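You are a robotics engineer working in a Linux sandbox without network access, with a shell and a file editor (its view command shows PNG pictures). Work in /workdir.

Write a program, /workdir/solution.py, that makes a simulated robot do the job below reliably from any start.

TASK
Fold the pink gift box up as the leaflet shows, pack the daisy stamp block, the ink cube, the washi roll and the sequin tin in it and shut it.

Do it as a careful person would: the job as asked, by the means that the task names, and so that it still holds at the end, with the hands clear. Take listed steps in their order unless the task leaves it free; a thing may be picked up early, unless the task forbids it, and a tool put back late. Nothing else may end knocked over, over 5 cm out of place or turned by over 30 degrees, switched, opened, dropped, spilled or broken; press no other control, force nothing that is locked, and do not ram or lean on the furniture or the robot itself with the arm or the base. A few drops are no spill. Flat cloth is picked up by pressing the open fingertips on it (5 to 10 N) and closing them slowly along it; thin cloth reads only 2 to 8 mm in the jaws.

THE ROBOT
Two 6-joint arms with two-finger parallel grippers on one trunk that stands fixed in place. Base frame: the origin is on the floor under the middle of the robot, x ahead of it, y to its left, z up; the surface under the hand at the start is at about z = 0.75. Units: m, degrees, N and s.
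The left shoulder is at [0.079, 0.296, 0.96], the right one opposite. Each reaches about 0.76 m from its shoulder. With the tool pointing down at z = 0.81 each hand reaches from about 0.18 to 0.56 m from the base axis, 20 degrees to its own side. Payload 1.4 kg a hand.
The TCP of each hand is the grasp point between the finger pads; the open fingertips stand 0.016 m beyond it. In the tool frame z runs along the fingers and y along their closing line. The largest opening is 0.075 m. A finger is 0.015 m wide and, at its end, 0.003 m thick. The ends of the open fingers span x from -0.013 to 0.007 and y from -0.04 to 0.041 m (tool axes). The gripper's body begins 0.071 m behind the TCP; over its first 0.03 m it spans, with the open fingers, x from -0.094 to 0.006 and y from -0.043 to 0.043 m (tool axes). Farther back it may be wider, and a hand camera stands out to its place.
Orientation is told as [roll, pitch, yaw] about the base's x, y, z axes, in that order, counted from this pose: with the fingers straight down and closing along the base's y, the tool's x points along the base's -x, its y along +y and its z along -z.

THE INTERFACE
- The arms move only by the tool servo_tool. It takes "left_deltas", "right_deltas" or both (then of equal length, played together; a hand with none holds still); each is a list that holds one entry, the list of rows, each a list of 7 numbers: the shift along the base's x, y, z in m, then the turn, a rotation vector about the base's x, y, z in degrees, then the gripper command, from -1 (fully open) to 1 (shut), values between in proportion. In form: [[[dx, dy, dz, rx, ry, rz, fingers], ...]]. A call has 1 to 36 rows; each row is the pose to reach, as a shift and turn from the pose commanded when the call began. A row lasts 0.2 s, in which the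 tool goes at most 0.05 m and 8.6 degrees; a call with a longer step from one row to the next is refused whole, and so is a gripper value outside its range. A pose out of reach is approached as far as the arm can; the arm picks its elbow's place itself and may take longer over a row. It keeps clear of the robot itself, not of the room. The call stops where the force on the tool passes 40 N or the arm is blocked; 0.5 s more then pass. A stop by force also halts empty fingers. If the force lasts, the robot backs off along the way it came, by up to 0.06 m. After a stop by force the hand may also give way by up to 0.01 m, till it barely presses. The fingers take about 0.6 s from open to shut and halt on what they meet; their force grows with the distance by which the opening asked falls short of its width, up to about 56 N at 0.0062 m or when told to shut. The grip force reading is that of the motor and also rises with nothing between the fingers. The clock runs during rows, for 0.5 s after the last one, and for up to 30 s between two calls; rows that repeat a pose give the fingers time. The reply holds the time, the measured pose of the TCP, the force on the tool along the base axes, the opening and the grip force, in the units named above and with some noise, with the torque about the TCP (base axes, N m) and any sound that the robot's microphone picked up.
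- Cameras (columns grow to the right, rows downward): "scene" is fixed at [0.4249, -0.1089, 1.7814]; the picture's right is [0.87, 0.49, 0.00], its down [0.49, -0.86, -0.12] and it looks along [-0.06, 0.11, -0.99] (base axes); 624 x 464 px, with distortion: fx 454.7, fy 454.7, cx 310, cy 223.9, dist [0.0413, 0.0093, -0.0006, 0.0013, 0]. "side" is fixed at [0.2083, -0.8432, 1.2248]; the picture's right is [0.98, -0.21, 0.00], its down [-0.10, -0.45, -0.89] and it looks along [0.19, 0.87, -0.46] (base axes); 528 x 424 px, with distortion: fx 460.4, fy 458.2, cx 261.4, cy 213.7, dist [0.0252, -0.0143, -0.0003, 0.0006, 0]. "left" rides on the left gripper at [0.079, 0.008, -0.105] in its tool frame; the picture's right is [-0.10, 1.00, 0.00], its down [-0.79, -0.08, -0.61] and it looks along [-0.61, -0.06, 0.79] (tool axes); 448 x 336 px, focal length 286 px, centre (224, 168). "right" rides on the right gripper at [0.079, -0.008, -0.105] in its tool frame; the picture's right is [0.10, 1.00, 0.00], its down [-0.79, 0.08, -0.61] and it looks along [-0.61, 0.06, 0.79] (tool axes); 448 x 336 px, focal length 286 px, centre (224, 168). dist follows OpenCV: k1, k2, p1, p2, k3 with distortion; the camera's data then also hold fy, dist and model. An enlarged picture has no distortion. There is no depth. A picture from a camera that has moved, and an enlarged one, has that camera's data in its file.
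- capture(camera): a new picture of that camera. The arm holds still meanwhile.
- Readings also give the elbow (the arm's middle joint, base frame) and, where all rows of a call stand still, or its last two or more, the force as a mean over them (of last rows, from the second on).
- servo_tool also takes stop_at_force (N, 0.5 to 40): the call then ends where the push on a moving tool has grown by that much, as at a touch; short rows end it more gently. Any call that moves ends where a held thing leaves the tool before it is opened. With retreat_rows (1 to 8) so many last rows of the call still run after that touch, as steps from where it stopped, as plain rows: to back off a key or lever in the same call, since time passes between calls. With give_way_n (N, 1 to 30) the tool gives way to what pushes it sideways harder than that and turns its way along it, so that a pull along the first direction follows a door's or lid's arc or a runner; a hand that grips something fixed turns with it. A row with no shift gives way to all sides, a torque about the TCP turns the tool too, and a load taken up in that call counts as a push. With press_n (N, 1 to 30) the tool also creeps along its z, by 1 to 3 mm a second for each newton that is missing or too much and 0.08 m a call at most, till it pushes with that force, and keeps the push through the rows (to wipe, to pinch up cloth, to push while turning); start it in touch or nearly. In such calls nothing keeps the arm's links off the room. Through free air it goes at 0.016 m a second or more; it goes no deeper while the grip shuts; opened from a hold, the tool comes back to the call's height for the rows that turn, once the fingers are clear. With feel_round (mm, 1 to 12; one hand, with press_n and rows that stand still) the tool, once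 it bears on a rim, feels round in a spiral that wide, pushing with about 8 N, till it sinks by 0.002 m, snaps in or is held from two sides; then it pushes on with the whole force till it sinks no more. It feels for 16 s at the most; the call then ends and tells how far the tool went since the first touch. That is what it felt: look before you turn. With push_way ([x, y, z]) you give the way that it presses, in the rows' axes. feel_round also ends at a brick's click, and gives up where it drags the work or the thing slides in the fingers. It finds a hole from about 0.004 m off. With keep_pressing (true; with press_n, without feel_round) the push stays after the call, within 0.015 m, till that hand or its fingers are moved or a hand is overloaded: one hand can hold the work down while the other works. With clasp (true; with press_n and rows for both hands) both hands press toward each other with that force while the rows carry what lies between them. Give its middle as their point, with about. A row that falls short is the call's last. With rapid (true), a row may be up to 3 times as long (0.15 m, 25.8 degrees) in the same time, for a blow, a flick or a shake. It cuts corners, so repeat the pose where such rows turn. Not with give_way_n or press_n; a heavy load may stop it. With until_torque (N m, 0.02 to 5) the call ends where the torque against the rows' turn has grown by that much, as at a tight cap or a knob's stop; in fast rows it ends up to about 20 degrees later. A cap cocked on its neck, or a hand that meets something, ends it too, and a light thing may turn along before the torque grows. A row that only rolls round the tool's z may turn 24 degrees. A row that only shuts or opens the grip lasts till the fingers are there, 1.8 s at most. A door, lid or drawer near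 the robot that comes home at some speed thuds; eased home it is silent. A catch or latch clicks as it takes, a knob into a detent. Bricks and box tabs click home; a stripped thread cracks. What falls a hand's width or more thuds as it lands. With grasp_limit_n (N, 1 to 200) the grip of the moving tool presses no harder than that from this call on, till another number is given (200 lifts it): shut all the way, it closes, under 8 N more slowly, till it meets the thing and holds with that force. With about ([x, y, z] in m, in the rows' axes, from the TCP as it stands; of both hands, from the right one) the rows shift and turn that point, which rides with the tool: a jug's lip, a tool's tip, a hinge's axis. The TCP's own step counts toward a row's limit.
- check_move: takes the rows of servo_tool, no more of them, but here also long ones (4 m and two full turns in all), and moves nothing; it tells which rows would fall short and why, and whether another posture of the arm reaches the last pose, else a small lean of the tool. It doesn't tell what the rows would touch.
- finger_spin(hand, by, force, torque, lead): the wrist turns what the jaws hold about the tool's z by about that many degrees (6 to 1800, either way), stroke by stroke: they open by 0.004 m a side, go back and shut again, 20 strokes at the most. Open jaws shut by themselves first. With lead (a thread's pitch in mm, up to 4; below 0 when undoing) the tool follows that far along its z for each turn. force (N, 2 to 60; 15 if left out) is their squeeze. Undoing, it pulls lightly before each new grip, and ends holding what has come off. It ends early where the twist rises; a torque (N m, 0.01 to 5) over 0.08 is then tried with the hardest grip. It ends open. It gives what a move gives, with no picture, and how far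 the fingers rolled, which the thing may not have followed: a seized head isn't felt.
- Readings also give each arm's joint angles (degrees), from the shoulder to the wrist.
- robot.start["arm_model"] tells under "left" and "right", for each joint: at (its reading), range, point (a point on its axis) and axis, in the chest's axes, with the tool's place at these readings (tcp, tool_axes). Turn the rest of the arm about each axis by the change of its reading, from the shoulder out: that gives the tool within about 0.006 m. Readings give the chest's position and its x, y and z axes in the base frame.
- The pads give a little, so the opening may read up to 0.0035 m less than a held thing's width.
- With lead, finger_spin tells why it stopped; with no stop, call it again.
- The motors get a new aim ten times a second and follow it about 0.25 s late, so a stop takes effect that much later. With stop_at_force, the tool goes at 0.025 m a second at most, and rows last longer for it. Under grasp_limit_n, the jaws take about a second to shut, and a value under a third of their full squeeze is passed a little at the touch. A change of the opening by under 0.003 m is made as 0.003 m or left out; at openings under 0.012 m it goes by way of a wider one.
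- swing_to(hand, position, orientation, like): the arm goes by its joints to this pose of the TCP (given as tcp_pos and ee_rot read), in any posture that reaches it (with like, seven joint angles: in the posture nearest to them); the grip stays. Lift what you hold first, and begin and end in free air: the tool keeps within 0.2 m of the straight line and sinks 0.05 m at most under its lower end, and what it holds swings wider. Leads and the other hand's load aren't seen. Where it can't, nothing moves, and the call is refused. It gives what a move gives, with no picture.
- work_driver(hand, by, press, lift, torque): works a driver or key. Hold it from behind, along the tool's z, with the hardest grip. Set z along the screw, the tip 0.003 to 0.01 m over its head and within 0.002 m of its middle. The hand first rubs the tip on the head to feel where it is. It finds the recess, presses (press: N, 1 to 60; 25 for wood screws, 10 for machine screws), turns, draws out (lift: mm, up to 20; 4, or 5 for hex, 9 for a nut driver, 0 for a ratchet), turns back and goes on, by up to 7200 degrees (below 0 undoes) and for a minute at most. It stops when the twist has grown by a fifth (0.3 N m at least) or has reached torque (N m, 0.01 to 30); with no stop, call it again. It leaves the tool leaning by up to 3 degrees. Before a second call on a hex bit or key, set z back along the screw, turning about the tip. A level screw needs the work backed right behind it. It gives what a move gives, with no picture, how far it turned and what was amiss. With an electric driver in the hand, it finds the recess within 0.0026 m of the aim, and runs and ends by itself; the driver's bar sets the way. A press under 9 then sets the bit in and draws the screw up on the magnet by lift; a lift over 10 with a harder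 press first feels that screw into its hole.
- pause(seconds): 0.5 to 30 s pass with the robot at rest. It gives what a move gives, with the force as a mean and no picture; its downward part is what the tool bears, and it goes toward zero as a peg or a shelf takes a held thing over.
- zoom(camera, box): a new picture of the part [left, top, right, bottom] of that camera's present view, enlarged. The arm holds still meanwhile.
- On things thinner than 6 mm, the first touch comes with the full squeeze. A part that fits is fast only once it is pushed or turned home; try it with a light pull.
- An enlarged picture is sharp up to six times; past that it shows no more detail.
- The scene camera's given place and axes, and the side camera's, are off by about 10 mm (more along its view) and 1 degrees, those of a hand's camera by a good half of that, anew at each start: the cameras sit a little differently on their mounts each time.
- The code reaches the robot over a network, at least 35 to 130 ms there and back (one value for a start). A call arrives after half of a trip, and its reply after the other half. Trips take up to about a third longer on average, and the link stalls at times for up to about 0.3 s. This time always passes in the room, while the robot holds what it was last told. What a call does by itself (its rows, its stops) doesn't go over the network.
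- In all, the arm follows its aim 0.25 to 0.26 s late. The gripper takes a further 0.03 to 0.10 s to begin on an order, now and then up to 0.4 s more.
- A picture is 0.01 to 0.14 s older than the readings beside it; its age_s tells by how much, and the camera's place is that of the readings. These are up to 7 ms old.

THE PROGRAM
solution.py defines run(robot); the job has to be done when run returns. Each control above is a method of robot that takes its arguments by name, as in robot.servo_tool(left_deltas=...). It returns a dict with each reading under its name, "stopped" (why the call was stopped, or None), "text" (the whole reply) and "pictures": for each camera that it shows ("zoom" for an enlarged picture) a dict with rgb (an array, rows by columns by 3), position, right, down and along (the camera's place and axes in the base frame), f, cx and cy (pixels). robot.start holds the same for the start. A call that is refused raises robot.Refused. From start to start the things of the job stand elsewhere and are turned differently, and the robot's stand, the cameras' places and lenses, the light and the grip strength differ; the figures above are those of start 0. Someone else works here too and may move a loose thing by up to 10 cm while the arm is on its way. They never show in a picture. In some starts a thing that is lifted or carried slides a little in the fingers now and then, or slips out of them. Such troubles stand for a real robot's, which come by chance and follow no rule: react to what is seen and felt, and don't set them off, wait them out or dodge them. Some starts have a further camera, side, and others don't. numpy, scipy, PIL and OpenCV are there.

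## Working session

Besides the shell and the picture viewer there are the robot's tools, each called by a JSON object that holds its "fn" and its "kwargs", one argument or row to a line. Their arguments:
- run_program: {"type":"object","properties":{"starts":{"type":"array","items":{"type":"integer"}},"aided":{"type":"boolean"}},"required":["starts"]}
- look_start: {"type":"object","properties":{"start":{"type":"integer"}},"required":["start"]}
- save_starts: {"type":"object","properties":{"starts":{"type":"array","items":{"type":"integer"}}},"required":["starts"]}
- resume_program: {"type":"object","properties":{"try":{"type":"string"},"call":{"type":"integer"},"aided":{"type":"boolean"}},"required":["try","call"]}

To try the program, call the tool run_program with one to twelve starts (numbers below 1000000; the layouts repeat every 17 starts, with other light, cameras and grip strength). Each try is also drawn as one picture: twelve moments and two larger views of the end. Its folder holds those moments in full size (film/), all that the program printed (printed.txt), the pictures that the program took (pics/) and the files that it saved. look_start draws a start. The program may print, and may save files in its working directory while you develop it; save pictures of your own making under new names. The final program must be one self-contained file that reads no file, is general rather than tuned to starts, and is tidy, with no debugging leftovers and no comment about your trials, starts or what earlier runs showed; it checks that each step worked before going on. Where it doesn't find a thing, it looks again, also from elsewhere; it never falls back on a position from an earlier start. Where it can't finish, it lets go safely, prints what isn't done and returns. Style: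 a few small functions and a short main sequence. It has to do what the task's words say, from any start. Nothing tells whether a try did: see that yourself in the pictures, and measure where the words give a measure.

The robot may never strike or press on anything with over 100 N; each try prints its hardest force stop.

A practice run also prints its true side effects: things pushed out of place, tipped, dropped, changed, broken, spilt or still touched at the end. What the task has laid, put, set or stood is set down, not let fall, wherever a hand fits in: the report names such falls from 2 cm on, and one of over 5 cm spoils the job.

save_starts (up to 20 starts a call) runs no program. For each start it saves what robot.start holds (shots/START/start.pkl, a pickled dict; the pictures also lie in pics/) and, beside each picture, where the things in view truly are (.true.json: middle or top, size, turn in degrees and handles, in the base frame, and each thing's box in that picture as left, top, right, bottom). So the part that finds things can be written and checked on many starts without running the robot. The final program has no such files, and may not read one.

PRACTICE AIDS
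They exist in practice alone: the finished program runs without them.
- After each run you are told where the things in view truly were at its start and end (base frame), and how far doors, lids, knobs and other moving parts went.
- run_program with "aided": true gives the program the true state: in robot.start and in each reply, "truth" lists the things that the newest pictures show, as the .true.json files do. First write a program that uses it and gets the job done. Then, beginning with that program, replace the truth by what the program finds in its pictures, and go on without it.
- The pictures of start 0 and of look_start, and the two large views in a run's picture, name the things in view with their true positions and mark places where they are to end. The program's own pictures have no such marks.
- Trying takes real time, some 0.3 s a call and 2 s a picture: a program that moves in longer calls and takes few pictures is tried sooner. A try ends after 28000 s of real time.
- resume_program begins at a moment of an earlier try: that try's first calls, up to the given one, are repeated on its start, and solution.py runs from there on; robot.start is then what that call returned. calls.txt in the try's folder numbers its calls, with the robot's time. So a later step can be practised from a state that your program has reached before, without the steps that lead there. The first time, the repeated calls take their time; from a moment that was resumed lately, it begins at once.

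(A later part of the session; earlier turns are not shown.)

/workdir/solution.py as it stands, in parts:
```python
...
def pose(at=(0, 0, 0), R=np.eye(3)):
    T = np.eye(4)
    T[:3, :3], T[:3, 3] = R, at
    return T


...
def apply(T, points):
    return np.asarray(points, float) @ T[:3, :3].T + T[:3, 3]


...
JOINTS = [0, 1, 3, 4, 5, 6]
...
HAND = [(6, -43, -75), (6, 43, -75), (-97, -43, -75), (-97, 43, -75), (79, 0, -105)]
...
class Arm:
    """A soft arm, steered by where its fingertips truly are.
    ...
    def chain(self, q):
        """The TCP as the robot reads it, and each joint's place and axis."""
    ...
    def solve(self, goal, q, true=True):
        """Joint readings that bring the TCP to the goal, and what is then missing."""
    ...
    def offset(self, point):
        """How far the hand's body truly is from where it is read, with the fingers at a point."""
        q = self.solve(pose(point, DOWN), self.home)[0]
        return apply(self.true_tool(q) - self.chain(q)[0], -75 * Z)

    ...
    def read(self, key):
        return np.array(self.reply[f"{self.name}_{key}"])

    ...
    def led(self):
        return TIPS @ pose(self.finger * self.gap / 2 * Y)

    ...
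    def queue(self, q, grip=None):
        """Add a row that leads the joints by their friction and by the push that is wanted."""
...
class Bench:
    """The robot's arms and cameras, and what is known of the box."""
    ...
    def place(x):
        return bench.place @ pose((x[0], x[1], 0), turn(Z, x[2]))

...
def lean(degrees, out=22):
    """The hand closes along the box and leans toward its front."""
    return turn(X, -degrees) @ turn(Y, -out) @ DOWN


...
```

```bash
cd /workdir && for s in 4 13 9 15 11; do echo "--- $s"; cut -c1-170 runs/091_start$s/log.txt | sed -n '/== done 2/,/== done 3/p' | head -42; done
```

```text
--- 4
== done 2 fold_ears call 299 sim 665 real 663
clamp r [ 20 -29   5] e [ 3 -4  5] F [ 0  0 29] Ty-0.2 o71/9 box [ 0  2  1 -1  0] ffe:87 fs:84 nfe:85 ns:87
begun r [ 19 -28   5] e [ 1 -3  5] F [-2 -1 23] Ty-0.9 o70/14 box [ 0  2  1 -1  0] inner:4 top:4
TEXT ['stopped in row 14 (right hand): the held thing left the tool; the commanded pose is now the measured one']
roll r [  9 -27   3] e [-9 -2  2] F [-3 -3 28] Ty-0.2 o54/0 box [0 1 1 0 0] inner:1 top:18
  look#22 [ 360. -221.] -11.1 sc 360 off [0 1 1 0 0] top 16(17.5) #cam 
hold r [-28 -36   8] e [-6  3  2] F [-1 -2 36] Ty-0.1 o4/0 box [0 1 0 0 0] 
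under l [-21 175   4] e [-1 11 -3] F [-3  6  5] Ty-0.0 o0/13 box [0 1 0 0 0] 
0 l [-16 162  20] e [4 1 5] F [-2  4  0] Ty0.0 o0/14 box [0 1 0 0 0] front:4 inner:8 top:32
45 l [-22 127  66] e [-2 -2  2] F [ 1  3 -2] Ty-0.1 o0/14 box [0 1 0 0 0] front:43
90 l [-19  70  81] e [ 1 -2  4] F [-2  3  2] Ty0.0 o50/0 box [0 1 0 0 0] ffe:89 front:86 nfe:89 ns:86
(149, [-1, -2, -4]) l [-19  54  73] e [ 1 -2  2] F [-1  3  6] Ty0.0 o53/1 box [0 1 0 0 0] ffe:94 front:91 inner:12 nfe:92 top:46
(181, [-1, -2, -5]) l [-19  47  55] e [ 1 -2  3] F [-1  4  7] Ty0.0 o48/1 box [0 1 0 0 0] ffe:98 fs:87 inner:14 nfe:97 ns:87 top:78
(213, [-1, -2, -4]) l [-32  50  27] e [-12  -3  -8] F [-3  4  2] Ty0.0 o37/2 box [0 1 0 0 0] ffe:92 fs:91 inner:36 nfe:91 ns:90 top:98
upright l [-31  86  15] e [-11  -2  -9] F [-4  3  2] Ty0.0 o29/2 box [0 1 0 0 0] ffe:90 inner:53 nfe:90
low l [-29  85   5] e [-9 -3 -3] F [ 0 -1 15] Ty0.1 o29/2 box [0 1 0 0 0] inner:58
squeezed l [-27  88   7] e [-7  0 -1] F [ 2 -5  4] Ty0.3 o9/36 box [0 1 0 0 0] fs:88 inner:110 ns:89 top:70
gripped l [-17  88  37] e [3 0 7] F [ 3 -3  3] Ty0.1 o9/20 box [0 1 0 0 0] top:69
TEXT ['heard: click, click']
drawn l [-18  84  13] e [ 2 -4  3] F [ 1 -2 24] Ty-0.2 o10/22 box [0 1 0 0 0] front:90 inner:99 top:82
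  look#23 [ 360. -221.] -10.9 sc 434 off [0 1 1 0 0] front 89(?) top 82(?) inner 97(?) #cam 
== done 3 fold_front call 372 sim 797 real 810
--- 13
== done 2 fold_ears call 304 sim 664 real 654
clamp r [ 17 -26   6] e [ 3 -3  5] F [ 2 -1 28] Ty-0.5 o68/13 box [-1  3  1  0  0] ffe:88 fs:84 nfe:86 ns:88
begun r [ 15 -25   6] e [ 2 -2  5] F [ 1 -1 23] Ty-0.9 o67/11 box [-1  3  1  0  0] inner:4 top:4
TEXT ['stopped in row 14 (right hand): the held thing left the tool; the commanded pose is now the measured one']
roll r [  6 -25   2] e [-7 -3  1] F [ 0 -2 28] Ty-0.2 o51/0 box [-1  2  1  0  0] ffe:86 inner:1 top:17
  look#21 [ 377. -214.] -10.8 sc 343 off [ 0 -1  1  0  0] top 17(16.7) #cam 
hold r [-24 -38   7] e [-5  2  2] F [-3  0 32] Ty-0.1 o4/0 box [ 0 -1  0  0  0] 
under l [-19 176   5] e [ 1 12 -3] F [-4  7  6] Ty-0.0 o0/39 box [ 0 -1  0  0  0] 
0 l [-18 172  12] e [ 2 11 -4] F [-1  5 -1] Ty-0.0 o0/39 box [ 0 -1  0  0  0] inner:6 top:25
45 l [-24 127  66] e [-4 -3  1] F [ 0  3 -2] Ty-0.1 o0/39 box [ 0 -1  0  0  0] front:44 inner:8 top:32
90 l [-18  68  83] e [ 2 -5  6] F [-2  3  4] Ty-0.0 o50/0 box [ 0 -1  0  0  0] ffe:90 front:88 nfe:90 top:30
(149, [-1, -3, -5]) l [-18  54  74] e [ 2 -3  3] F [0 4 5] Ty-0.0 o53/2 box [ 0 -1  0  0  0] ffe:94 front:91 inner:13 top:47
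(181, [-1, -3, -5]) l [-17  48  53] e [ 3 -2  1] F [1 3 5] Ty-0.0 o48/1 box [ 0 -1  0  0  0] ffe:98 fs:88 ns:89 top:83
(213, [-1, -3, -5]) l [-21  51  36] e [-1 -3  0] F [0 4 5] Ty-0.0 o37/2 box [ 0 -1  0  0  0] ffe:92 fs:91 inner:25 ns:90 top:98
upright l [-21  86  23] e [-1 -2 -1] F [-3  3  4] Ty-0.0 o29/2 box [ 0 -1  0  0  0] ffe:91 inner:46
low l [-21  86   6] e [-1 -2 -2] F [ 1  1 14] Ty-0.0 o29/1 box [ 0 -1  0  0  0] inner:57
squeezed l [-19  88   7] e [ 1  0 -1] F [ 3 -3  3] Ty0.3 o9/27 box [ 0 -1  0  0  0] ffe:90 fs:88 inner:109 ns:89 top:71
gripped l [-18  88  33] e [2 0 3] F [ 2 -2  0] Ty-0.1 o10/6 box [ 0 -1  0  0  0] top:70
TEXT ['heard: click, click']
drawn l [-18  88   7] e [ 2  0 -3] F [-1  2 24] Ty-0.1 o9/11 box [ 0 -1  0  0  0] inner:99 top:82
  look#22 [ 378. -214.] -10.8 sc 337 off [-1  0  0  0  0] front 89(?) top 82(?) inner 97(?) #cam 
== done 3 fold_front call 375 sim 799 real 800
--- 9
== done 2 fold_ears call 278 sim 630 real 616
clamp r [ 14 -27   2] e [ 2 -2  4] F [ 2 -1 28] Ty-0.0 o67/13 box [0 3 1 0 0] ffe:86 nfe:84 ns:87
begun r [ 14 -25   3] e [1 0 5] F [-1  0 23] Ty-0.9 o67/14 box [0 3 1 0 0] inner:4 top:4
TEXT ['stopped in row 14 (right hand): the held thing left the tool; the commanded pose is now the measured one']
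roll r [  7 -28   0] e [-5 -3  2] F [ 0 -2 31] Ty-0.3 o53/0 box [1 2 1 0 0] inner:1 top:17
  look#19 [ 375. -213.] -10.9 sc 380 off [0 0 1 0 0] top 18(17.4) #cam 
hold r [-25 -38   7] e [-3  2  2] F [ 0  1 30] Ty-0.1 o3/0 box [0 0 0 0 0] 
under l [-21 176   2] e [-1 12 -5] F [-3  7  4] Ty0.0 o0/31 box [0 0 0 0 0] 
0 l [-17 167  17] e [3 5 1] F [-2  4  0] Ty0.0 o0/31 box [0 0 0 0 0] front:3 inner:8 top:30
45 l [-23 128  67] e [-3 -2  3] F [ 0  2 -2] Ty-0.0 o0/32 box [0 0 0 0 0] front:43 inner:8 top:34
90 l [-21  69  80] e [-1 -3  4] F [-2  3  3] Ty0.0 o50/1 box [ 0 -1  0  0  0] ffe:89 front:87 inner:8 nfe:89 ns:86 top:32
(149, [0, -2, -5]) l [-21  54  73] e [-1 -3  2] F [-2  2  6] Ty-0.0 o54/2 box [ 0 -1  0  0  0] ffe:93 front:91 inner:12 nfe:92 top:45
(181, [0, -2, -5]) l [-20  47  52] e [ 0 -3  0] F [-1  2  6] Ty0.0 o48/1 box [ 0 -1  0  0  0] ffe:97 fs:88 inner:14 nfe:97 ns:88 top:79
(213, [-2, -2, -5]) l [-24  49  33] e [-4 -4 -2] F [1 2 3] Ty-0.0 o36/2 box [ 0 -1  0  0  0] ffe:91 fs:90 inner:30 nfe:90 ns:90 top:97
upright l [-25  85  20] e [-5 -3 -4] F [-3  3  2] Ty0.0 o30/2 box [ 0 -1  0  0  0] ffe:90 inner:47 top:98
low l [-25  84   4] e [-5 -4 -4] F [ 1 -1 14] Ty0.1 o29/1 box [ 0 -1  0  0  0] inner:57
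squeezed l [-23  87   6] e [-3 -1 -2] F [ 4 -4  4] Ty0.4 o9/35 box [ 0 -1  0  0  0] fs:88 inner:109 ns:88 top:71
gripped l [-15  87  37] e [ 5 -1  7] F [ 2 -4  2] Ty0.1 o9/27 box [ 0 -1  0  0  0] inner:110 top:69
TEXT ['heard: click, click']
drawn l [-18  83  27] e [ 2 -5 17] F [ 0 -2 30] Ty-0.0 o9/28 box [ 0 -1  0  0  0] front:90 inner:100 top:81
  look#20 [ 374. -214.] -10.8 sc 417 off [0 1 0 0 0] front 88(?) top 82(?) inner 97(?) #cam 
== done 3 fold_front call 351 sim 764 real 763
--- 15
== done 2 fold_ears call 283 sim 660 real 643
clamp r [ 19 -27   5] e [ 3 -3  5] F [ 1  1 28] Ty-0.4 o70/10 box [1 2 1 0 0] ffe:86 fs:85 nfe:86 ns:87
begun r [ 18 -25   5] e [ 2 -1  5] F [ 0  1 23] Ty-0.9 o69/14 box [1 2 1 0 0] inner:4 top:5
TEXT ['stopped in row 14 (right hand): the held thing left the tool; the commanded pose is now the measured one']
TEXT ['stopped in row 1 (right hand): the held thing left the tool; the commanded pose is now the measured one']
roll r [  7 -26   5] e [-9 -2  5] F [-2  0 23] Ty-0.1 o53/0 box [ 1 -1  1  0  0] inner:1 top:19
  look#20 [ 391. -216.] -11.2 sc 464 off [1 0 1 0 0] top 20(19.1) #cam 
hold r [-26 -38   7] e [-5  2  1] F [-2  0 31] Ty-0.1 o3/0 box [1 0 0 0 0] 
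under l [-19 174   5] e [ 1 10 -2] F [-4  6  4] Ty-0.1 o0/42 box [1 0 0 0 0] 
0 l [-16 164  19] e [4 2 3] F [-1  4  0] Ty0.0 o0/42 box [1 0 0 0 0] front:3 inner:7 top:32
45 l [-24 126  66] e [-4 -3  2] F [ 0  3 -1] Ty-0.0 o0/42 box [1 0 0 0 0] front:44 top:34
90 l [-16  68  83] e [ 4 -4  7] F [-1  3  3] Ty0.0 o50/0 box [1 0 0 0 0] ffe:89 front:87 nfe:89 top:33
(149, [-1, -2, -5]) l [-19  55  71] e [ 1 -2  0] F [0 3 4] Ty0.0 o53/2 box [1 0 0 0 0] ffe:94 front:91 inner:12 nfe:92 top:52
(181, [-1, -2, -5]) l [-19  50  53] e [1 0 1] F [-1  4  6] Ty-0.0 o48/1 box [ 1 -1  0  0  0] ffe:98 fs:88 inner:14 nfe:96 ns:88 top:81
(213, [-1, -2, -4]) l [-23  51  31] e [-3 -2 -5] F [-1  4  3] Ty-0.0 o37/2 box [ 1 -1  0  0  0] ffe:92 fs:90 inner:31 nfe:92 ns:91 top:98
TEXT ['stopped in row 8 (left hand): the held thing left the tool; the commanded pose is now the measured one']
upright l [-22  87  19] e [-2 -1 -5] F [-2  3  5] Ty0.0 o28/2 box [ 1 -1  0  0  0] ffe:90 inner:51 nfe:90
low l [-22  87   5] e [-2 -1 -3] F [-1  1 17] Ty-0.0 o28/3 box [ 1 -1  0  0  0] inner:58
squeezed l [-21  88   5] e [-1  0 -3] F [ 2 -2  5] Ty0.1 o9/31 box [ 1 -1  0  0  0] fs:88 inner:109 ns:88 top:71
TEXT ['heard: click, click']
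gripped l [-19  88  31] e [1 0 1] F [ 4 -3  2] Ty0.3 o9/29 box [ 1 -1  0  0  0] front:90 inner:101 top:80
drawn l [-19  89  25] e [ 1  1 15] F [-4  3 33] Ty-0.2 o9/28 box [ 1 -1  0  0  0] front:90
  look#21 [ 392. -217.] -11.2 sc 496 off [0 1 1 0 0] front 89(?) top 82(?) inner 97(?) #cam 
== done 3 fold_front call 362 sim 809 real 808
--- 11
== done 2 fold_ears call 352 sim 757 real 732
clamp r [ 15 -28   0] e [ 0 -1  4] F [ 0  2 24] Ty-0.0 o70/12 box [-1  1  1  0  0] ffe:87 nfe:85 ns:87
begun r [ 15 -25   0] e [0 2 5] F [-3  0 23] Ty-1.0 o69/14 box [-1  1  1  0  0] inner:4 top:5
TEXT ['stopped in row 14 (right hand): the held thing left the tool; the commanded pose is now the measured one']
TEXT ['stopped in row 1 (right hand): the held thing left the tool; the commanded pose is now the measured one']
roll r [  8 -27   2] e [-7  0  6] F [-4  0 24] Ty-0.2 o53/0 box [-1  0  1  0  0] inner:15 top:8
  look#26 [ 390. -224.] -11.4 sc 435 off [0 0 1 0 0] top 20(8.0) #cam 
WRONG top
clamp r [ 12 -28   0] e [ 0 -1  4] F [-1  1 26] Ty-0.2 o64/12 box [-1  4  1  0  0] 
begun r [ 10 -24   1] e [-1  3  5] F [-2  2 21] Ty-0.7 o58/10 box [-1  4  1  0  0] inner:23 top:11
roll r [  8 -27   0] e [-4  0  4] F [-3  0 26] Ty-0.4 o50/0 box [-1  4  1  0  0] inner:54 top:27
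  look#27 [ 390. -221.] -11.6 sc 417 off [0 0 1 1 0] top 28(8.4) #cam 
WRONG top
clamp r [ 12 -28  -1] e [ 0 -1  4] F [-1  2 26] Ty-0.2 o62/12 box [-1  4  1  0  0] inner:22 top:8
begun r [ 15 -26   0] e [3 2 5] F [-2  1 22] Ty-0.8 o56/1 box [-1  4  1  0  0] inner:33 top:16
roll r [ 11 -29   0] e [-1 -1  4] F [-1  1 27] Ty-0.4 o51/0 box [-1  4  1  0  0] inner:63 top:24
  look#28 [ 390. -216.] -12.0 sc 408 off [ 0 -1  1  0  0] top 36(9.2) #cam 
WRONG top
clamp r [  8 -26  -1] e [ 0 -1  4] F [-1  1 25] Ty-0.4 o53/7 box [-1  7  1  0  0] inner:36 top:12
begun r [ 12 -24   0] e [3 1 5] F [-2  1 23] Ty-0.7 o46/0 box [-1  8  1  0  0] inner:46 top:18
roll r [ 10 -29  -2] e [ 1 -3  2] F [-1  0 27] Ty-0.4 o50/0 box [-1  8  1  0  0] inner:65 top:26
  look#29 [ 391. -208.] -12.1 sc 405 off [0 0 1 0 0] top 37(9.5) #cam 
WRONG top
clamp r [  8 -27  -1] e [ 0 -1  4] F [-1  1 26] Ty-0.3 o54/8 box [-2  8  1  0  0] inner:36 top:12
begun r [ 12 -24   0] e [4 2 5] F [-2  2 22] Ty-0.7 o45/0 box [-2  9  1 -1  0] inner:47 top:18
roll r [  6 -28  -1] e [-2 -2  4] F [ 0  0 26] Ty-0.4 o49/0 box [-2  9  1 -1  0] inner:70 top:20
  look#30 [ 391. -198.] -12.8 sc 394 off [-1  0  1  0  0] top 43(10.0) #cam 
WRONG top
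begun r [ 25 -30  -1] e [ 1 -3 -2] F [-3  0 24] Ty-1.0 o75/0 box [-1  0  1  0  0] inner:37 top:10
roll r [ 23 -32   1] e [-1 -5  1] F [-2  1 24] Ty-0.3 o51/0 box [-1  0  1  0  0] inner:79 top:16
  look#31 [ 391. -198.] -12.8 sc 385 off [-1  0  1  0  0] top 51(10.3) #cam 
WRONG top
MISHAP the front wall did not lock |  the inner wall's edge would not lift ['until']
search [ 388. -208.] -12
  look#32 [ 391. -199.] -12.8 sc 286 off [-1  0  1  0  0] front 1(?) top 34(?) inner 19(?) #cam 
hold r [-21 -37   4] e [-2  2 -1] F [ 2 -2 28] Ty-0.0 o3/0 box [-1  0  0  0  0] top:10
under l [-10 171   8] e [10  6  1] F [-2  3  4] Ty-0.0 o0/0 box [-1  0  0  0  0] inner:45
0.0 l [-16 154  20] e [ 4 -8  5] F [ 0  0 -2] Ty-0.1 o0/0 box [-1  0  0  0  0] front:2 inner:46
45.0 l [-21 123  70] e [-1 -7  6] F [ 0 -1 -2] Ty-0.0 o0/0 box [-1  0  0  0  0] front:-0 inner:45
90.0 l [-22  73  72] e [-2  1 -4] F [-1  2  1] Ty0.0 o50/0 box [-1  0  0  0  0] 
(149, [1, -3, -1]) l [-21  51  72] e [-1 -6  1] F [-3  1  1] Ty0.0 o53/0 box [-1  0  0  0  0] 
(181, [0, -3, -1]) l [-22  42  54] e [-2 -8  2] F [-3  2  1] Ty0.0 o48/0 box [-1  0  0  0  0] 
```

```bash
cd /workdir && cut -c1-200 runs/091_start15/log.txt | sed -n '/== done 5/,$p' | head -50; echo; for s in 11 3 15 9; do echo "--- $s"; grep -n -B2 -A1 "robot's body\|passed its limit" runs/091_start$s/log.txt | cut -c1-230 | head -24; done
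```

```text
== done 5 raise_back call 572 sim 1290 real 1237
daisy stamp block [433.1 172.6  10. ] [434.5 172.4   0. ] [array([433.7, 175.1,  18.5])]
took l [438 172  14] e [ 4 -1  4] F [0 1 5] Ty0.1 o44/16 box [-1  0  0  0  0] flap:67 lid:-0
down l [-42 -30   5] e [-4  0  0] F [1 1 9] Ty-0.1 o44/16 box [-1  0  0  0  0] back:33
ink cube [406.2  93.3  10. ] [408.5  91.5   0. ] [array([407.7,  94.1,  18.5])]
took l [411  91  14] e [ 3 -1  4] F [0 2 5] Ty0.1 o34/16 box [ 2 -1  0  0  0] 
down l [ 37 -26   6] e [-3 -1  1] F [0 0 7] Ty0.1 o34/16 box [ 2 -1  0  0  0] 
washi roll [349.4 197.8  10. ] [354.4 193.6   0. ] [array([349.7, 199.2,  18.5])]
washi roll [349.6 197.5  10. ] [354.4 193.5   0. ] [array([350.7, 199.2,  18.5])]
washi roll [349.9 197.1  10. ] [353.4 193.7   0. ] [array([350.7, 199.2,  18.5])]
washi roll [350.  196.8  10. ] [353.8 193.1   0. ] [array([350.7, 198.2,  18.5])]
washi roll [350.2 196.6  10. ] [353.8 193.2   0. ] [array([350.7, 198.2,  18.5])]
washi roll [350.4 196.4  10. ] [355.1 192.4   0. ] [array([350.7, 198.2,  18.5])]
washi roll [350.6 196.4  10. ] [355.4 192.6   0. ] [array([350.7, 198.2,  18.5])]
washi roll [350.8 196.3  10. ] [355.3 191.8   0. ] [array([351.7, 197.2,  18.5])]
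FAILED pack_things Stuck('the washi roll is not in the box') 

--- 11
58-ear [ 14.  18. -74.] r [-128 -131   14] e [ 0  0 -2] F [-1  1  0] Ty0.0 o12/0 box [-1  0  1  1  0] nbe:-9
59-swept r [-73 -56  14] e [-2  0 -2] F [ 0 -2  0] Ty0.0 o31/0 box [-1  0  1  1  0] nbe:146 ns:90
60:TEXT ["right hand out of reach, approached as far as the arm can: row 16 (row 16: the arm would meet the robot's body; short by 0.005 m and 7.0 degrees)"]
61-MISHAP the near back ear would not stay in |  the right arm was held up ['peer', 'travel', 'go', 'play']
--- 3
41-begun r [ 36 -31   2] e [ 1 -1  1] F [-2  2 22] Ty-0.9 o74/0 box [0 0 0 0 0] ns:40
42-roll r [ 30 -31   5] e [-6 -2  4] F [-2  1 25] Ty-0.2 o29/0 box [-1 -1  0  0  0] ns:123
43:TEXT ['stopped in row 2 (right hand): the force on the tool passed its limit at 54 N (the readings are from after the stop); the commanded pose is now the measured one']
44-MISHAP the near side would not stand up |  the right arm was held up ['stroke', 'step_off', 'go', 'play']
--
58-ear [ 15.  17. -79.] r [-128 -131   15] e [ 0  1 -1] F [-1 -1 -2] Ty-0.0 o12/0 box [ 0 -1  1  1  0] nbe:-7
59-swept r [-71 -55  16] e [0 1 0] F [ 1 -1  0] Ty-0.0 o30/1 box [ 0 -1  1  1  0] nbe:148
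60:TEXT ["right hand out of reach, approached as far as the arm can: row 17 (row 17: the arm would meet the robot's body; short by 0.003 m and 5.0 degrees)"]
61-MISHAP the near back ear would not stay in |  the right arm was held up ['peer', 'travel', 'go', 'play']
--- 15
108-begun r [  24 -222    4] e [4 3 3] F [-3 -1 26] Ty-1.2 o66/12 box [-2  0  1  0  0] nw:9
109-roll r [  16 -223    9] e [-4  2  8] F [ 0 -1 29] Ty-0.3 o52/7 box [-2  0  1  0  0] nw:68
110:TEXT ["right hand out of reach, approached as far as the arm can: row 14 (row 14: the arm would meet the robot's body; short by 0.006 m and 0.0 degrees)"]
111-MISHAP the near wing would not stand up |  the right arm was held up ['stroke', 'step_off', 'go', 'play']
--
114-begun r [  30 -221    4] e [0 3 1] F [-3 -3 25] Ty-0.9 o64/0 box [0 0 1 0 0] nw:31
115-roll r [  23 -223    9] e [-6  2  7] F [-2 -1 26] Ty-0.1 o25/0 box [0 0 1 0 0] nw:124
116:TEXT ["right hand out of reach, approached as far as the arm can: row 14 (row 14: the arm would meet the robot's body; short by 0.008 m and 0.0 degrees)"]
117-MISHAP the near wing would not stand up |  the right arm was held up ['stroke', 'step_off', 'go', 'play']
--
119-  look#28 [ 377. -150.] -2.9 sc 288 off [1 0 1 0 0] nw 63(63.0) lid -0(0.0) #cam 
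120-over 161 r [  46 -224    8] e [-7  0  5] F [ 0  0 28] Ty-0.1 o26/0 box [1 0 1 0 0] nw:158
121:TEXT ["right hand out of reach, approached as far as the arm can: row 10 (row 10: the arm would meet the robot's body; short by 0.005 m and 0.0 degrees)"]
122-MISHAP the near wing would not stand up |  the right arm was held up ['lay_over', 'step_off', 'go', 'play']
--- 9
93-TEXT ['stopped in row 14 (right hand): the held thing left the tool; the commanded pose is now the measured one']
94-roll r [ 22 227  -1] e [-4 -3  2] F [11  0 39] Ty-0.6 o49/0 box [ 1  0  1 -1  0] fw:31
95:TEXT ['stopped in row 1 (right hand): the force on the tool passed its limit at 48 N (the readings are from after the stop); the commanded pose is now the measured one']
96-MISHAP the far wing would not stand up |  the right arm was held up ['stroke', 'step_off', 'go', 'play']
--
140-  look#31 [ 369. -159.] -1.1 sc 359 off [0 0 0 0 0] back 33(33.0) #cam 
141-touched l [-2 82 52] e [0 0 0] F [0 1 4] Ty0.0 o40/1 box [ 1 -2  0  0  0] 
142:TEXT ["left hand out of reach, approached as far as the arm can: row 5 (row 5: the arm would meet the robot's body; short by 0.013 m and 2.0 degrees)"]
143-MISHAP the lid does not stay shut |  the left arm was held up ['go', 'play']
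144:TEXT ["left hand out of reach, approached as far as the arm can: row 1 (row 1: the arm would meet the robot's body; short by 0.013 m and 1.0 degrees)"]
145-FAILED shut_lid Stuck('the left arm was held up') 
```

```bash
cd /workdir; cat smoke.py | head -40; for s in 11 3 15 9; do echo "--- $s"; grep -n "body" runs/091_start$s/calls.txt | head -5 | cut -c1-200; done; head -5 runs/091_start9/calls.txt
```

```text
# runs the built solution.py against a stub robot: catches plain Python errors in prepare/look
import os,pickle,glob,json,numpy as np,cv2,time
os.makedirs('/tmp/smoke',exist_ok=True); os.chdir('/tmp/smoke')
G={}; exec(open('/workdir/solution.py').read(),G)
R='/workdir/runs/086_start4'
def pics(kind):
    for f in sorted(glob.glob(R+'/pics/*.json')):
        if '000_' in f or '.true' in f: continue
        if ('zoom' in f)==(kind=='zoom'):
            p=json.load(open(f)); p['rgb']=cv2.imread(f[:-4]+'png')[...,::-1].copy(); yield p
class Stub:
    class Refused(Exception): pass
    start=pickle.load(open('/workdir/shots/4/start.pkl','rb')); z,c=pics('zoom'),pics('hand')
    def servo_tool(s,**k): return {**s.start,'stopped':None,'text':'','time':0}
    def zoom(s,**k): return {'pictures':{'zoom':next(s.z)}}
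    def capture(s,camera): return {'pictures':{camera:next(s.c)}}
G['LAST']=0; G['run'](Stub()); b=G['_B'][0]
v=b.hand_view(b.right); b.place=G['pose']((370,-196,0),b.place[:3,:3]); t=time.time(); b.look('far side',v,v); print(time.time()-t)
for n in ('front','lid','near back ear'): b.look(n)
print(open('log.txt').read()[-1500:])
--- 11
--- 3
--- 15
--- 9
1 4.0 s servo_tool
2 9.0 s servo_tool
3 9.0 s zoom
4 9.5 s zoom
5 9.6 s zoom
```

```bash
cd /workdir && python3 - <<'E'
import pickle,zlib,base64,numpy as np,os,re
os.makedirs('/tmp/smoke',exist_ok=True); os.chdir('/tmp/smoke')
G={}; exec(open('/workdir/solution.py').read(),G); globals().update(G)
def load(run,i):
    d=pickle.loads(zlib.decompress(base64.b64decode(open(f'/workdir/runs/{run}/ck_{i}.txt').read().split('\n')[1])))
    b=Bench.__new__(Bench); b.__dict__.update(d)
    for h in('left','right'): a=Arm.__new__(Arm); a.__dict__.update(d[h]); setattr(b,h,a)
    return b
for s in (3,4,8,9,11,13,14,15):
    b=load(f'091_start{s}',1)
    print(s,'edge',b.edge,'far',round(b.far),'R off',b.right.offset((280,-215,30)),b.right.offset((280,-380,30)),'L off',b.left.offset((380,-70,50)),b.left.offset((280,-70,50)), b.left.errors[:6])
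b=load('091_start9',7); a=b.left
for out in (22,28,34):
  for push in (0,1):
    a.frame=b.place; a.gap=40;a.finger=-1
    q,m=a.solve(b.place@pose((0,85,52),lean(45,out))@inv(a.led()),a.home); a.q=q; a.push=push*(-20*Z-2*Y); a.rows=[]; a.queue(q)
    print(out,push,q,m.round(1),apply(a.rows[0][0],HAND)[:,[0,2]].round().tolist(), a.chain(a.solve(a.rows[0][0],q,False)[0])[1][2:].round().tolist())
E
tail -32 runs/091_start9/rows.txt | cut -c1-200
```

```text
3 edge 352 far 730 R off [ 6.7 -8.4 -0.1] [ 6.7 -2.6 -0.2] L off [ 2.5 -6.3 -1.1] [-0.2 -2.1 -6.9] [ 0.  -0.   2.3 -1.1  0.2 -0.5]
4 edge 236 far 609 R off [-21.5   9.    0.7] [-20.7   2.7   1. ] L off [-11.7  13.2  -3.6] [-10.2  13.6  -2.7] [-0.2 -0.7  0.5  2.4 -0.1  0.3]
8 edge 156 far 495 R off [-19.3  -5.7   1.2] [-17.3  -3.3   0.2] L off [-21.3  -4.4  -0.8] [-21.6  -4.1  -0.3] [ 0.3 -0.1  0.8 -1.9  0.5  1.6]
9 edge 192 far 535 R off [-12.7   2.    1.1] [-13.8   4.7   0.8] L off [-1.6 16.3 -3.6] [ 0.  19.5 -3.7] [-0.  -1.   0.9  4.2 -1.4 -1.5]
11 edge 300 far 651 R off [3.9 6.7 0.3] [ 2.7 18.5  1. ] L off [-5.7  5.7 -1.9] [-5.7  4.5 -0.9] [ 0.2  0.  -0.1 -3.3 -0.5  0.6]
13 edge 256 far 619 R off [-2.7  6.6  0. ] [-5.4  1.1 -1.2] L off [-2.2 -3.6 -1.7] [-2.5 -3.  -0.9] [ 0.7 -0.4  0.1 -3.3  1.6 -4.4]
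14 edge 288 far 664 R off [-16.1   8.6   1.6] [-16.2  11.5   0.7] L off [-5.9 19.9 -5.5] [-3.8 20.6 -3.4] [0.1 0.6 0.4 2.7 1.3 1.2]
15 edge 216 far 599 R off [7.8 2.9 0.7] [7.6 0.8 0.7] L off [ 6.1 -3.5 -3. ] [ 5.6 -4.7 -1.3] [-0.2 -0.2  0.5 -3.8 -0.3  0.9]
22 0 [ 39.7  32.9 126.7 -32.1  75.1  56.8] 0.0 [[333.0, 151.0], [338.0, 86.0], [426.0, 183.0], [431.0, 118.0], [256.0, 113.0]] [[182.0, 198.0, 434.0], [297.0, 103.0, 231.0], [360.0, 50.0, 218.0], [357.0, 41.0, 166.0]]
22 1 [ 39.7  32.9 126.7 -32.1  75.1  56.8] 0.0 [[279.0, 52.0], [268.0, 17.0], [379.0, 64.0], [369.0, 29.0], [197.0, 54.0]] [[199.0, 183.0, 418.0], [284.0, 111.0, 192.0], [334.0, 69.0, 139.0], [312.0, 79.0, 91.0]]
28 0 [ 42.1  32.2 131.  -39.4  81.9  59.2] 0.0 [[324.0, 148.0], [328.0, 83.0], [412.0, 186.0], [417.0, 121.0], [248.0, 105.0]] [[176.0, 195.0, 436.0], [277.0, 104.0, 224.0], [338.0, 48.0, 216.0], [341.0, 39.0, 164.0]]
28 1 [ 42.1  32.2 131.  -39.4  81.9  59.2] 0.0 [[270.0, 51.0], [260.0, 15.0], [369.0, 71.0], [359.0, 35.0], [187.0, 45.0]] [[191.0, 180.0, 421.0], [264.0, 113.0, 189.0], [315.0, 66.0, 141.0], [298.0, 77.0, 92.0]]
34 0 [ 44.8  32.3 134.5 -46.2  89.2  61.2] 0.0 [[315.0, 145.0], [320.0, 80.0], [398.0, 188.0], [402.0, 123.0], [241.0, 97.0]] [[171.0, 190.0, 436.0], [258.0, 104.0, 215.0], [317.0, 44.0, 213.0], [324.0, 36.0, 161.0]]
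34 1 [ 44.8  32.3 134.5 -46.2  89.2  61.2] 0.0 [[263.0, 47.0], [254.0, 11.0], [359.0, 76.0], [349.0, 40.0], [180.0, 34.0]] [[185.0, 174.0, 422.0], [246.0, 113.0, 185.0], [296.0, 62.0, 142.0], [285.0, 74.0, 91.0]]
 [0.3738, -0.0658, 0.8261] [-52.0, -18.0, 18.2] [40.1, 32.0, 0.0, 125.1, -29.8, 75.4, 56.8] [0.4, 0.1, -1.0]
575 left 1257.6 None 
 [[-1.2 -1.   1.6 -0.5  1.2  0.8 -0.1]] 
 [0.3693, -0.0656, 0.8233] [-51.3, -17.3, 17.9] [40.5, 31.9, 0.0, 125.4, -29.3, 75.5, 57.1] [1.6, -1.0, -0.9]
576 left 1258.3 None 
 [[  0.9  -0.7 -14.7  -0.   -0.1   0.   -0.1]] 
 [0.3682, -0.0658, 0.8203] [-51.2, -17.1, 17.9] [40.6, 32.4, 0.0, 125.5, -29.7, 75.5, 57.3] [-0.9, 0.7, -0.4]
577 left 1259.1 None 
 [[ 0.   0.  -3.1  0.  -0.   0.  -0.1]] 
 [0.368, -0.066, 0.8173] [-51.2, -17.1, 17.9] [40.6, 33.0, 0.0, 125.5, -30.3, 75.5, 57.3] [1.0, -0.6, 0.5]
578 left 1259.8 None 
 [[ 0.   0.  -3.1  0.  -0.   0.  -0.1]] 
 [0.3686, -0.067, 0.8169] [-51.6, -17.2, 18.0] [40.6, 33.3, 0.0, 125.5, -31.0, 75.5, 57.4] [0.8, 1.6, 1.8]
579 left 1260.6 None 
 [[ 0.   0.1 -3.1  0.  -0.   0.  -0.1]] 
 [0.3694, -0.0682, 0.8169] [-52.1, -17.4, 18.1] [40.6, 33.6, 0.0, 125.5, -31.9, 75.3, 57.5] [-1.3, 1.0, 3.0]
580 left 1261.4 None 
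 [[ 0.   0.1 -3.1  0.  -0.   0.  -0.1]] 
 [0.3702, -0.0693, 0.8168] [-52.7, -17.5, 18.2] [40.6, 34.0, 0.0, 125.6, -32.9, 75.1, 57.6] [0.0, 1.0, 3.6]
581 left 1263.0 None 
 [[ -15.    11.5  -20.     4.     3.3   -0.1   -0.1]
 [ -29.3   27.5  -43.2    8.7    6.7   -0.    -0.1]
 [ -45.    44.9  -64.3   13.5   10.1   -0.1   -0.1]
 [ -61.8   63.5  -83.1   18.4   13.4   -0.3   -0.1]
 [ -79.7   83.1  -99.4   23.2   16.8   -0.6   -0.1]
 [ -82.3   86.  -101.5   23.9   17.3   -0.7   -0.1]] 
 [0.361, -0.0688, 0.8083] [-51.7, -16.0, 17.8] [41.2, 34.6, 0.0, 126.4, -33.0, 75.1, 58.5] [3.5, -2.7, 14.3]
582 left 1263.7 None 
 [[ -3.9   6.6 -11.6   0.5   0.3  -0.9  -0.2]
 [ -3.9   8.4 -13.4   0.5   0.3  -0.9  -0.3]
 [ -3.9  10.3 -15.2   0.5   0.3  -0.9  -0.5]] 
 [0.3608, -0.0673, 0.8065] [-51.3, -16.1, 18.0] [41.2, 34.7, 0.0, 126.6, -32.9, 75.4, 58.5] [2.9, 1.0, 17.2]
```

```bash
cd /workdir && cat > ld.py <<'E'
import pickle,zlib,base64,numpy as np,os,re,glob,sys,time,cv2
os.makedirs('/tmp/smoke',exist_ok=True); os.chdir('/tmp/smoke')
G={}; exec(open('/workdir/solution.py').read(),G); globals().update(G)
def load(run,i):
    d=pickle.loads(zlib.decompress(base64.b64decode(open(f'/workdir/runs/{run}/ck_{i}.txt').read().split('\n')[1])))
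    b=Bench.__new__(Bench); b.__dict__.update(d)
    for h in('left','right'): a=Arm.__new__(Arm); a.__dict__.update(d[h]); setattr(b,h,a)
    return b
def calls(run):
    out=[]
    for m in re.finditer(r'^(\d+) (left|right) ([\d.]+) (.*?) \n (\[\[.*?\]\]) \n (.*?)$',open(f'/workdir/runs/{run}/rows.txt').read(),re.M|re.S):
        rows=np.array([float(x) for x in re.findall(r'-?[\d.]+',m[5])]).reshape(-1,7)
        out.append(dict(n=int(m[1]),hand=m[2],t=float(m[3]),stop=m[4],rows=rows,rd=[eval(x) for x in re.findall(r'\[.*?\]',m[6])]))
    return out
E
python3 - <<'E'
exec(open('/workdir/ld.py').read())
for s in (11,3,15):
    b=load(f'091_start{s}',1); C=calls(f'091_start{s}')
    for p,c in zip(C,C[1:]):
        a=getattr(b,c['hand']); T,pts,_=a.chain(np.array(c['rd'][2])[JOINTS]); H=apply(T,HAND)
        early=c['t']-p['t']<0.2*len(c['rows'])+0.4 and c['stop']=='None'
        if early or ((H[:,0]<200)&(H[:,2]<200)).any():
            print(s,c['n'],'EARLY' if early else '',len(c['rows']),round(c['t']-p['t'],1),[(i,*H[i].round().astype(int).tolist()) for i in range(5) if H[i,0]<215],[(i,*pts[i].round().astype(int).tolist()) for i in range(3,6) if pts[i,0]<215])
E
```

```text
11 30  17 4.0 [(4, 194, -168, 163)] []
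11 219  13 3.2 [(1, 199, -237, 165)] []
11 286  19 4.7 [(0, 192, -387, 99), (2, 195, -484, 66)] []
11 287  1 0.8 [(0, 194, -387, 97), (2, 199, -484, 64)] []
11 291 EARLY 21 3.7 [(0, 206, -391, 181), (4, 153, -321, 202)] []
3 254  21 5.3 [(0, 198, -370, 103), (2, 194, -467, 69)] []
3 255  1 0.8 [(0, 201, -370, 100), (2, 196, -467, 66)] []
3 256  1 0.8 [(0, 202, -370, 101), (2, 197, -468, 68)] []
3 260 EARLY 21 4.0 [(0, 213, -377, 181), (4, 155, -310, 198)] []
15 168  13 3.2 [(1, 194, -216, 170), (3, 212, -114, 167)] []
15 183  13 3.2 [(1, 193, -215, 169), (3, 210, -114, 166)] []
15 200  14 3.6 [(1, 189, -216, 170), (3, 207, -115, 166)] []
15 215  12 3.1 [(1, 200, -216, 178)] []
15 231  19 4.9 [(0, 188, -354, 107), (2, 210, -445, 65)] []
15 232  1 0.9 [(0, 190, -354, 104), (2, 213, -446, 64)] []
15 233  1 0.8 [(0, 190, -354, 105), (2, 212, -446, 65)] []
15 453  14 3.4 [(0, 178, -360, 168), (2, 175, -463, 165)] []
15 459  22 7.1 [(0, 196, -359, 107), (2, 192, -462, 105)] []
15 469  14 3.5 [(0, 178, -357, 168), (2, 175, -459, 166)] []
15 484  10 2.7 [(0, 185, -359, 178), (2, 181, -462, 175)] []
```

```bash
cd /workdir && cut -c1-180 runs/091_start3/log.txt | sed -n '/== done 1/,$p' | grep -v "^hold" | head -48; echo; cut -c1-180 runs/091_start8/log.txt | sed -n '/== done 1/,$p' | head -8;  grep -h "^ear" runs/091_start{4,9,11,13,14,15}/log.txt | cut -c1-26 | paste - - - -
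```

```text
== done 1 fold_sides call 237 sim 458 real 429
goal 412 -240 -11
  look#14 [ 412. -242.] -11.5 sc 202 off [ 0 -1  1  0  0]  #cam 
  look#15 [ 412. -243.] -11.5 sc 94 off [ 0 -1  1  1  0]  #cam 
ear [ 15.  17. -79.] r [-128 -131   15] e [ 0  1 -1] F [-1 -1 -2] Ty-0.0 o12/0 box [ 0 -1  1  1  0] nbe:-7
swept r [-71 -55  16] e [0 1 0] F [ 1 -1  0] Ty-0.0 o30/1 box [ 0 -1  1  1  0] nbe:148
TEXT ["right hand out of reach, approached as far as the arm can: row 17 (row 17: the arm would meet the robot's body; short by 0.003 m and 5.0 degrees)"]
MISHAP the near back ear would not stay in |  the right arm was held up ['peer', 'travel', 'go', 'play']
search [ 412. -244.] -12
  look#16 [ 412. -243.] -11.5 sc 229 off [ 0 -1  1  1  0] nbe 70(88.4) ns 90(84.4) #cam 
WRONG near back ear
WRONG near side
goal 412 -240 -11
  look#17 [ 412. -243.] -11.5 sc 108 off [ 0 -1  1  1  0]  #cam 
ear [ 16.  16. -89.] r [ 126 -131   14] e [-1  1 -2] F [-3  1  0] Ty0.0 o12/0 box [ 0 -1  1  1  0] 
swept r [ 72 -55  15] e [ 1  1 -1] F [ 3 -1  0] Ty-0.0 o28/0 box [ 0 -1  1  1  0] fbe:143 fs:88
  look#18 [ 412. -243.] -11.5 sc 199 off [ 0 -1  1  1  0] fbe 86(85.5) fs 86(?) #cam 
goal 412 -240 -11
  look#19 [ 411. -243.] -11.4 sc 192 off [ 0 -1  0  0  0]  #cam [-0.1  1.5 -0.6 -1.  -0.1 -0.1]
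ear [-14.  18.  74.] l [-129  132   15] e [ 0  0 -1] F [-2  1  0] Ty-0.0 o12/0 box [ 0 -1  0  0  0] 
swept l [-73  59  15] e [-2  3 -1] F [-3  3  1] Ty0.0 o31/0 box [ 0 -1  0  0  0] nfe:143 ns:90
  look#20 [ 411. -242.] -11.3 sc 268 off [ 1 -1  0  0  0] nfe 90(86.2) ns 91(85.9) #cam [ 0.   2.   0.  -0.7 -0.1  0.1]
WRONG near front ear
WRONG near side
goal 412 -240 -11
ear [-38.  -9.  76.] l [140 130  18] e [ 2 -1  2] F [ 4 -1  1] Ty0.0 o13/0 box [ 1 -1  0  0  0] ffe:-8 fs:76
swept l [76 51 27] e [ 5 -5 11] F [-4  4  2] Ty-0.1 o40/0 box [ 1 -1  0  0  0] ffe:140 fs:70
  look#21 [ 411. -243.] -11.3 sc 307 off [ 0 -1  0  0  0] ffe 67(66.6) fs 71(70.4) #cam 
goal 412 -240 -11
ear [-38.  -9.  76.] l [140 131  21] e [2 0 5] F [-1  0  0] Ty-0.0 o13/0 box [ 0 -1  0  0  0] ffe:67
swept l [62 45 24] e [ -9 -11   8] F [-8  4  4] Ty-0.0 o48/23 box [ 0 -1  0  0  0] ffe:109 fs:59
  look#22 [ 412. -243.] -11.4 sc 305 off [ 0 -1  0  0  0] ffe 67(66.6) fs 71(70.2) #cam 
goal 412 -240 -11
ear [-38.  -9.  76.] l [137 131  16] e [-1  0  0] F [-3  1  1] Ty0.1 o11/0 box [ 0 -1  0  0  0] ffe:67 fs:70
swept l [64 47 23] e [-8 -9  7] F [-7  3  3] Ty-0.0 o48/25 box [ 0 -1  0  0  0] ffe:110 fs:58
  look#23 [ 412. -243.] -11.4 sc 299 off [ 0 -1  1  0  0] ffe 67(66.6) fs 71(70.2) #cam 
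FAILED fold_ears Stuck('the far front ear would not stay in') 

== done 1 fold_sides call 255 sim 485 real 456
goal 370 -250 -11
hold l [ 10 116   4] e [ 0 -1 -3] F [ 2  0 29] Ty0.8 o60/0 box [1 0 1 0 0] ffe:-4 nfe:-6 ns:85
  look#16 [ 369. -249.] -11.6 sc 185 off [1 0 1 0 0]  #cam 
MISHAP the near back ear would not stay in |  the right hand cannot reach ['sweep_ear', 'first_reachable']
search [ 368. -248.] -12
  look#17 [ 369. -249.] -11.6 sc 299 off [1 0 1 0 0] nbe -6(-5.5) ns 87(85.0) #cam 
goal 370 -250 -11
ear [ 14.  18. -74.] r [-1	ear [ 16.  16. -89.] r [ 1	ear [-13.  18.  69.] l [-1	ear [-31.  -2.  74.] l [13
ear [ 14.  18. -74.] r [-1	ear [ 16.  16. -89.] r [ 1	ear [-13.  18.  69.] l [-1	ear [-28.   1.  75.] l [13
ear [ 14.  18. -74.] r [-1	ear [ 16.  16. -89.] r [ 1	ear [-14.  18.  74.] l [-1	ear [-35.  -6.  77.] l [13
ear [ 14.  18. -74.] r [-1	ear [ 16.  16. -89.] r [ 1	ear [-13.  18.  69.] l [-1	ear [-31.  -2.  74.] l [13
ear [ 13.  18. -69.] r [-1	ear [ 16.  16. -89.] r [ 1	ear [-14.  18.  74.] l [-1	ear [-30.   1.  80.] l [13
ear [ 12.  19. -64.] r [-1	ear [ 16.  16. -89.] r [ 1	ear [-14.  18.  74.] l [-1	ear [-33.  -2.  79.] l [13
```

{"fn": "look_start", "kwargs": {
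  "start": 8
}}

```text
time: 0.0
left_tcp_pos: [0.2505, 0.1041, 1.0235]
left_ee_rot: [-0.6, 0.1, -0.7]
left_ft_force: [-0.3, 0.1, -0.4]
left_torque: [0.0, 0.01, 0.0]
left_opening: 0.075
left_grasp_force: 0.1
left_joint angles: [39.6, 7.9, 0.0, 86.3, 85.6, 89.5, 39.0]
left_elbow: [0.1031, 0.2639, 1.222]
right_tcp_pos: [0.3, -0.1437, 0.9614]
right_ee_rot: [0.6, 0.1, 0.3]
right_ft_force: [0.0, -0.9, -0.2]
right_torque: [0.04, 0.0, 0.01]
right_opening: 0.075
right_grasp_force: 0.0
right_joint angles: [28.6, 11.3, 0.0, 96.4, 72.1, 89.4, 28.2]
right_elbow: [0.123, -0.2661, 1.219]
chest position: [0.0001, -0.0, 0.96]
chest axes: [[1.0, 0.0, 0.0], [0.0, 1.0, 0.0], [0.0, 0.0, 1.0]]
pictures: runs/092_start8/pics/000_scene.png, runs/092_start8/pics/000_right.png, runs/092_start8/pics/000_left.png, runs/092_start8/pics/000_side.png
```

View /workdir/runs/092_start8/pics/000_scene.png

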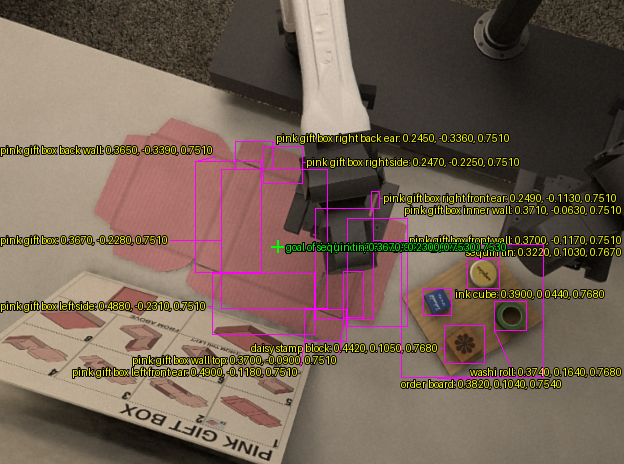

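```bash
cd /workdir && cat dry17.py; grep -h "^room\|^blank" runs/091_start*/log.txt | cut -c1-150
```

```text
exec(open('/workdir/dryall.py').read())
import multiprocessing as mp, io, contextlib
def job(i):
    f=io.StringIO()
    with contextlib.redirect_stdout(f): dry_layout(i)
    L=f.getvalue().splitlines()
    return (L[0] if i in (3,8) else str(i))+' '+'; '.join(l.strip().split('/')[-1] for l in L[1:])
with mp.Pool(2) as p: print(*p.map(job,[int(a) for a in sys.argv[1:]] or range(17)),sep='\n')
blank [ 486.4 -290.4] [33.9 25.2  0.   0.3  3.8 26.2  1.5 -0.2  0. ] 370.0
room 300 651 1305 [503.   75.2] [512 -40]
blank [453.1 -82.9] [17.4  0.7 -1.1 -0.5  1.  10.1  0.5  0.9 -0.1] 415.0
room 256 619 1298 [387.8 284.6] [396 180]
blank [ 495.6 -148.4] [-21.7   1.7   1.7  -0.5   1.6  18.5   0.8   0.5  -0. ] 408.0
room 288 664 1295 [558.3 151.5] [576  40]
blank [ 431.5 -155.9] [16.   0.5  2.  -0.4  0.7  2.2  0.9  0.5 -0. ] 418.0
room 216 599 1278 [373.4 143.1] [428  52]
blank [ 553.5 -214.3] [ 6.  -0.3 -1.  -0.2  1.7 25.6  0.2  0.4 -0. ] 418.0
room 352 730 1278 [485.   82.3] [464 -24]
blank [ 416.1 -182.9] [-5.3 12.6  0.8 -0.2  1.3 16.   0.7  0.2 -0. ] 366.0
room 236 609 1279 [399.6 120.9] [356  20]
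blank [ 349.4 -229.3] [  5.4 -13.3  -0.7   0.6   0.2   5.   -0.1  -0.7   0. ] 408.0
room 156 495 1288 [359.9  99.2] [376  -8]
blank [ 386.4 -150.5] [-9.5  2.2 -1.2  0.2 -0.4 -9.9  0.5 -0.3  0. ] 415.0
room 192 535 1265 [441.  148.5] [416  80]
```

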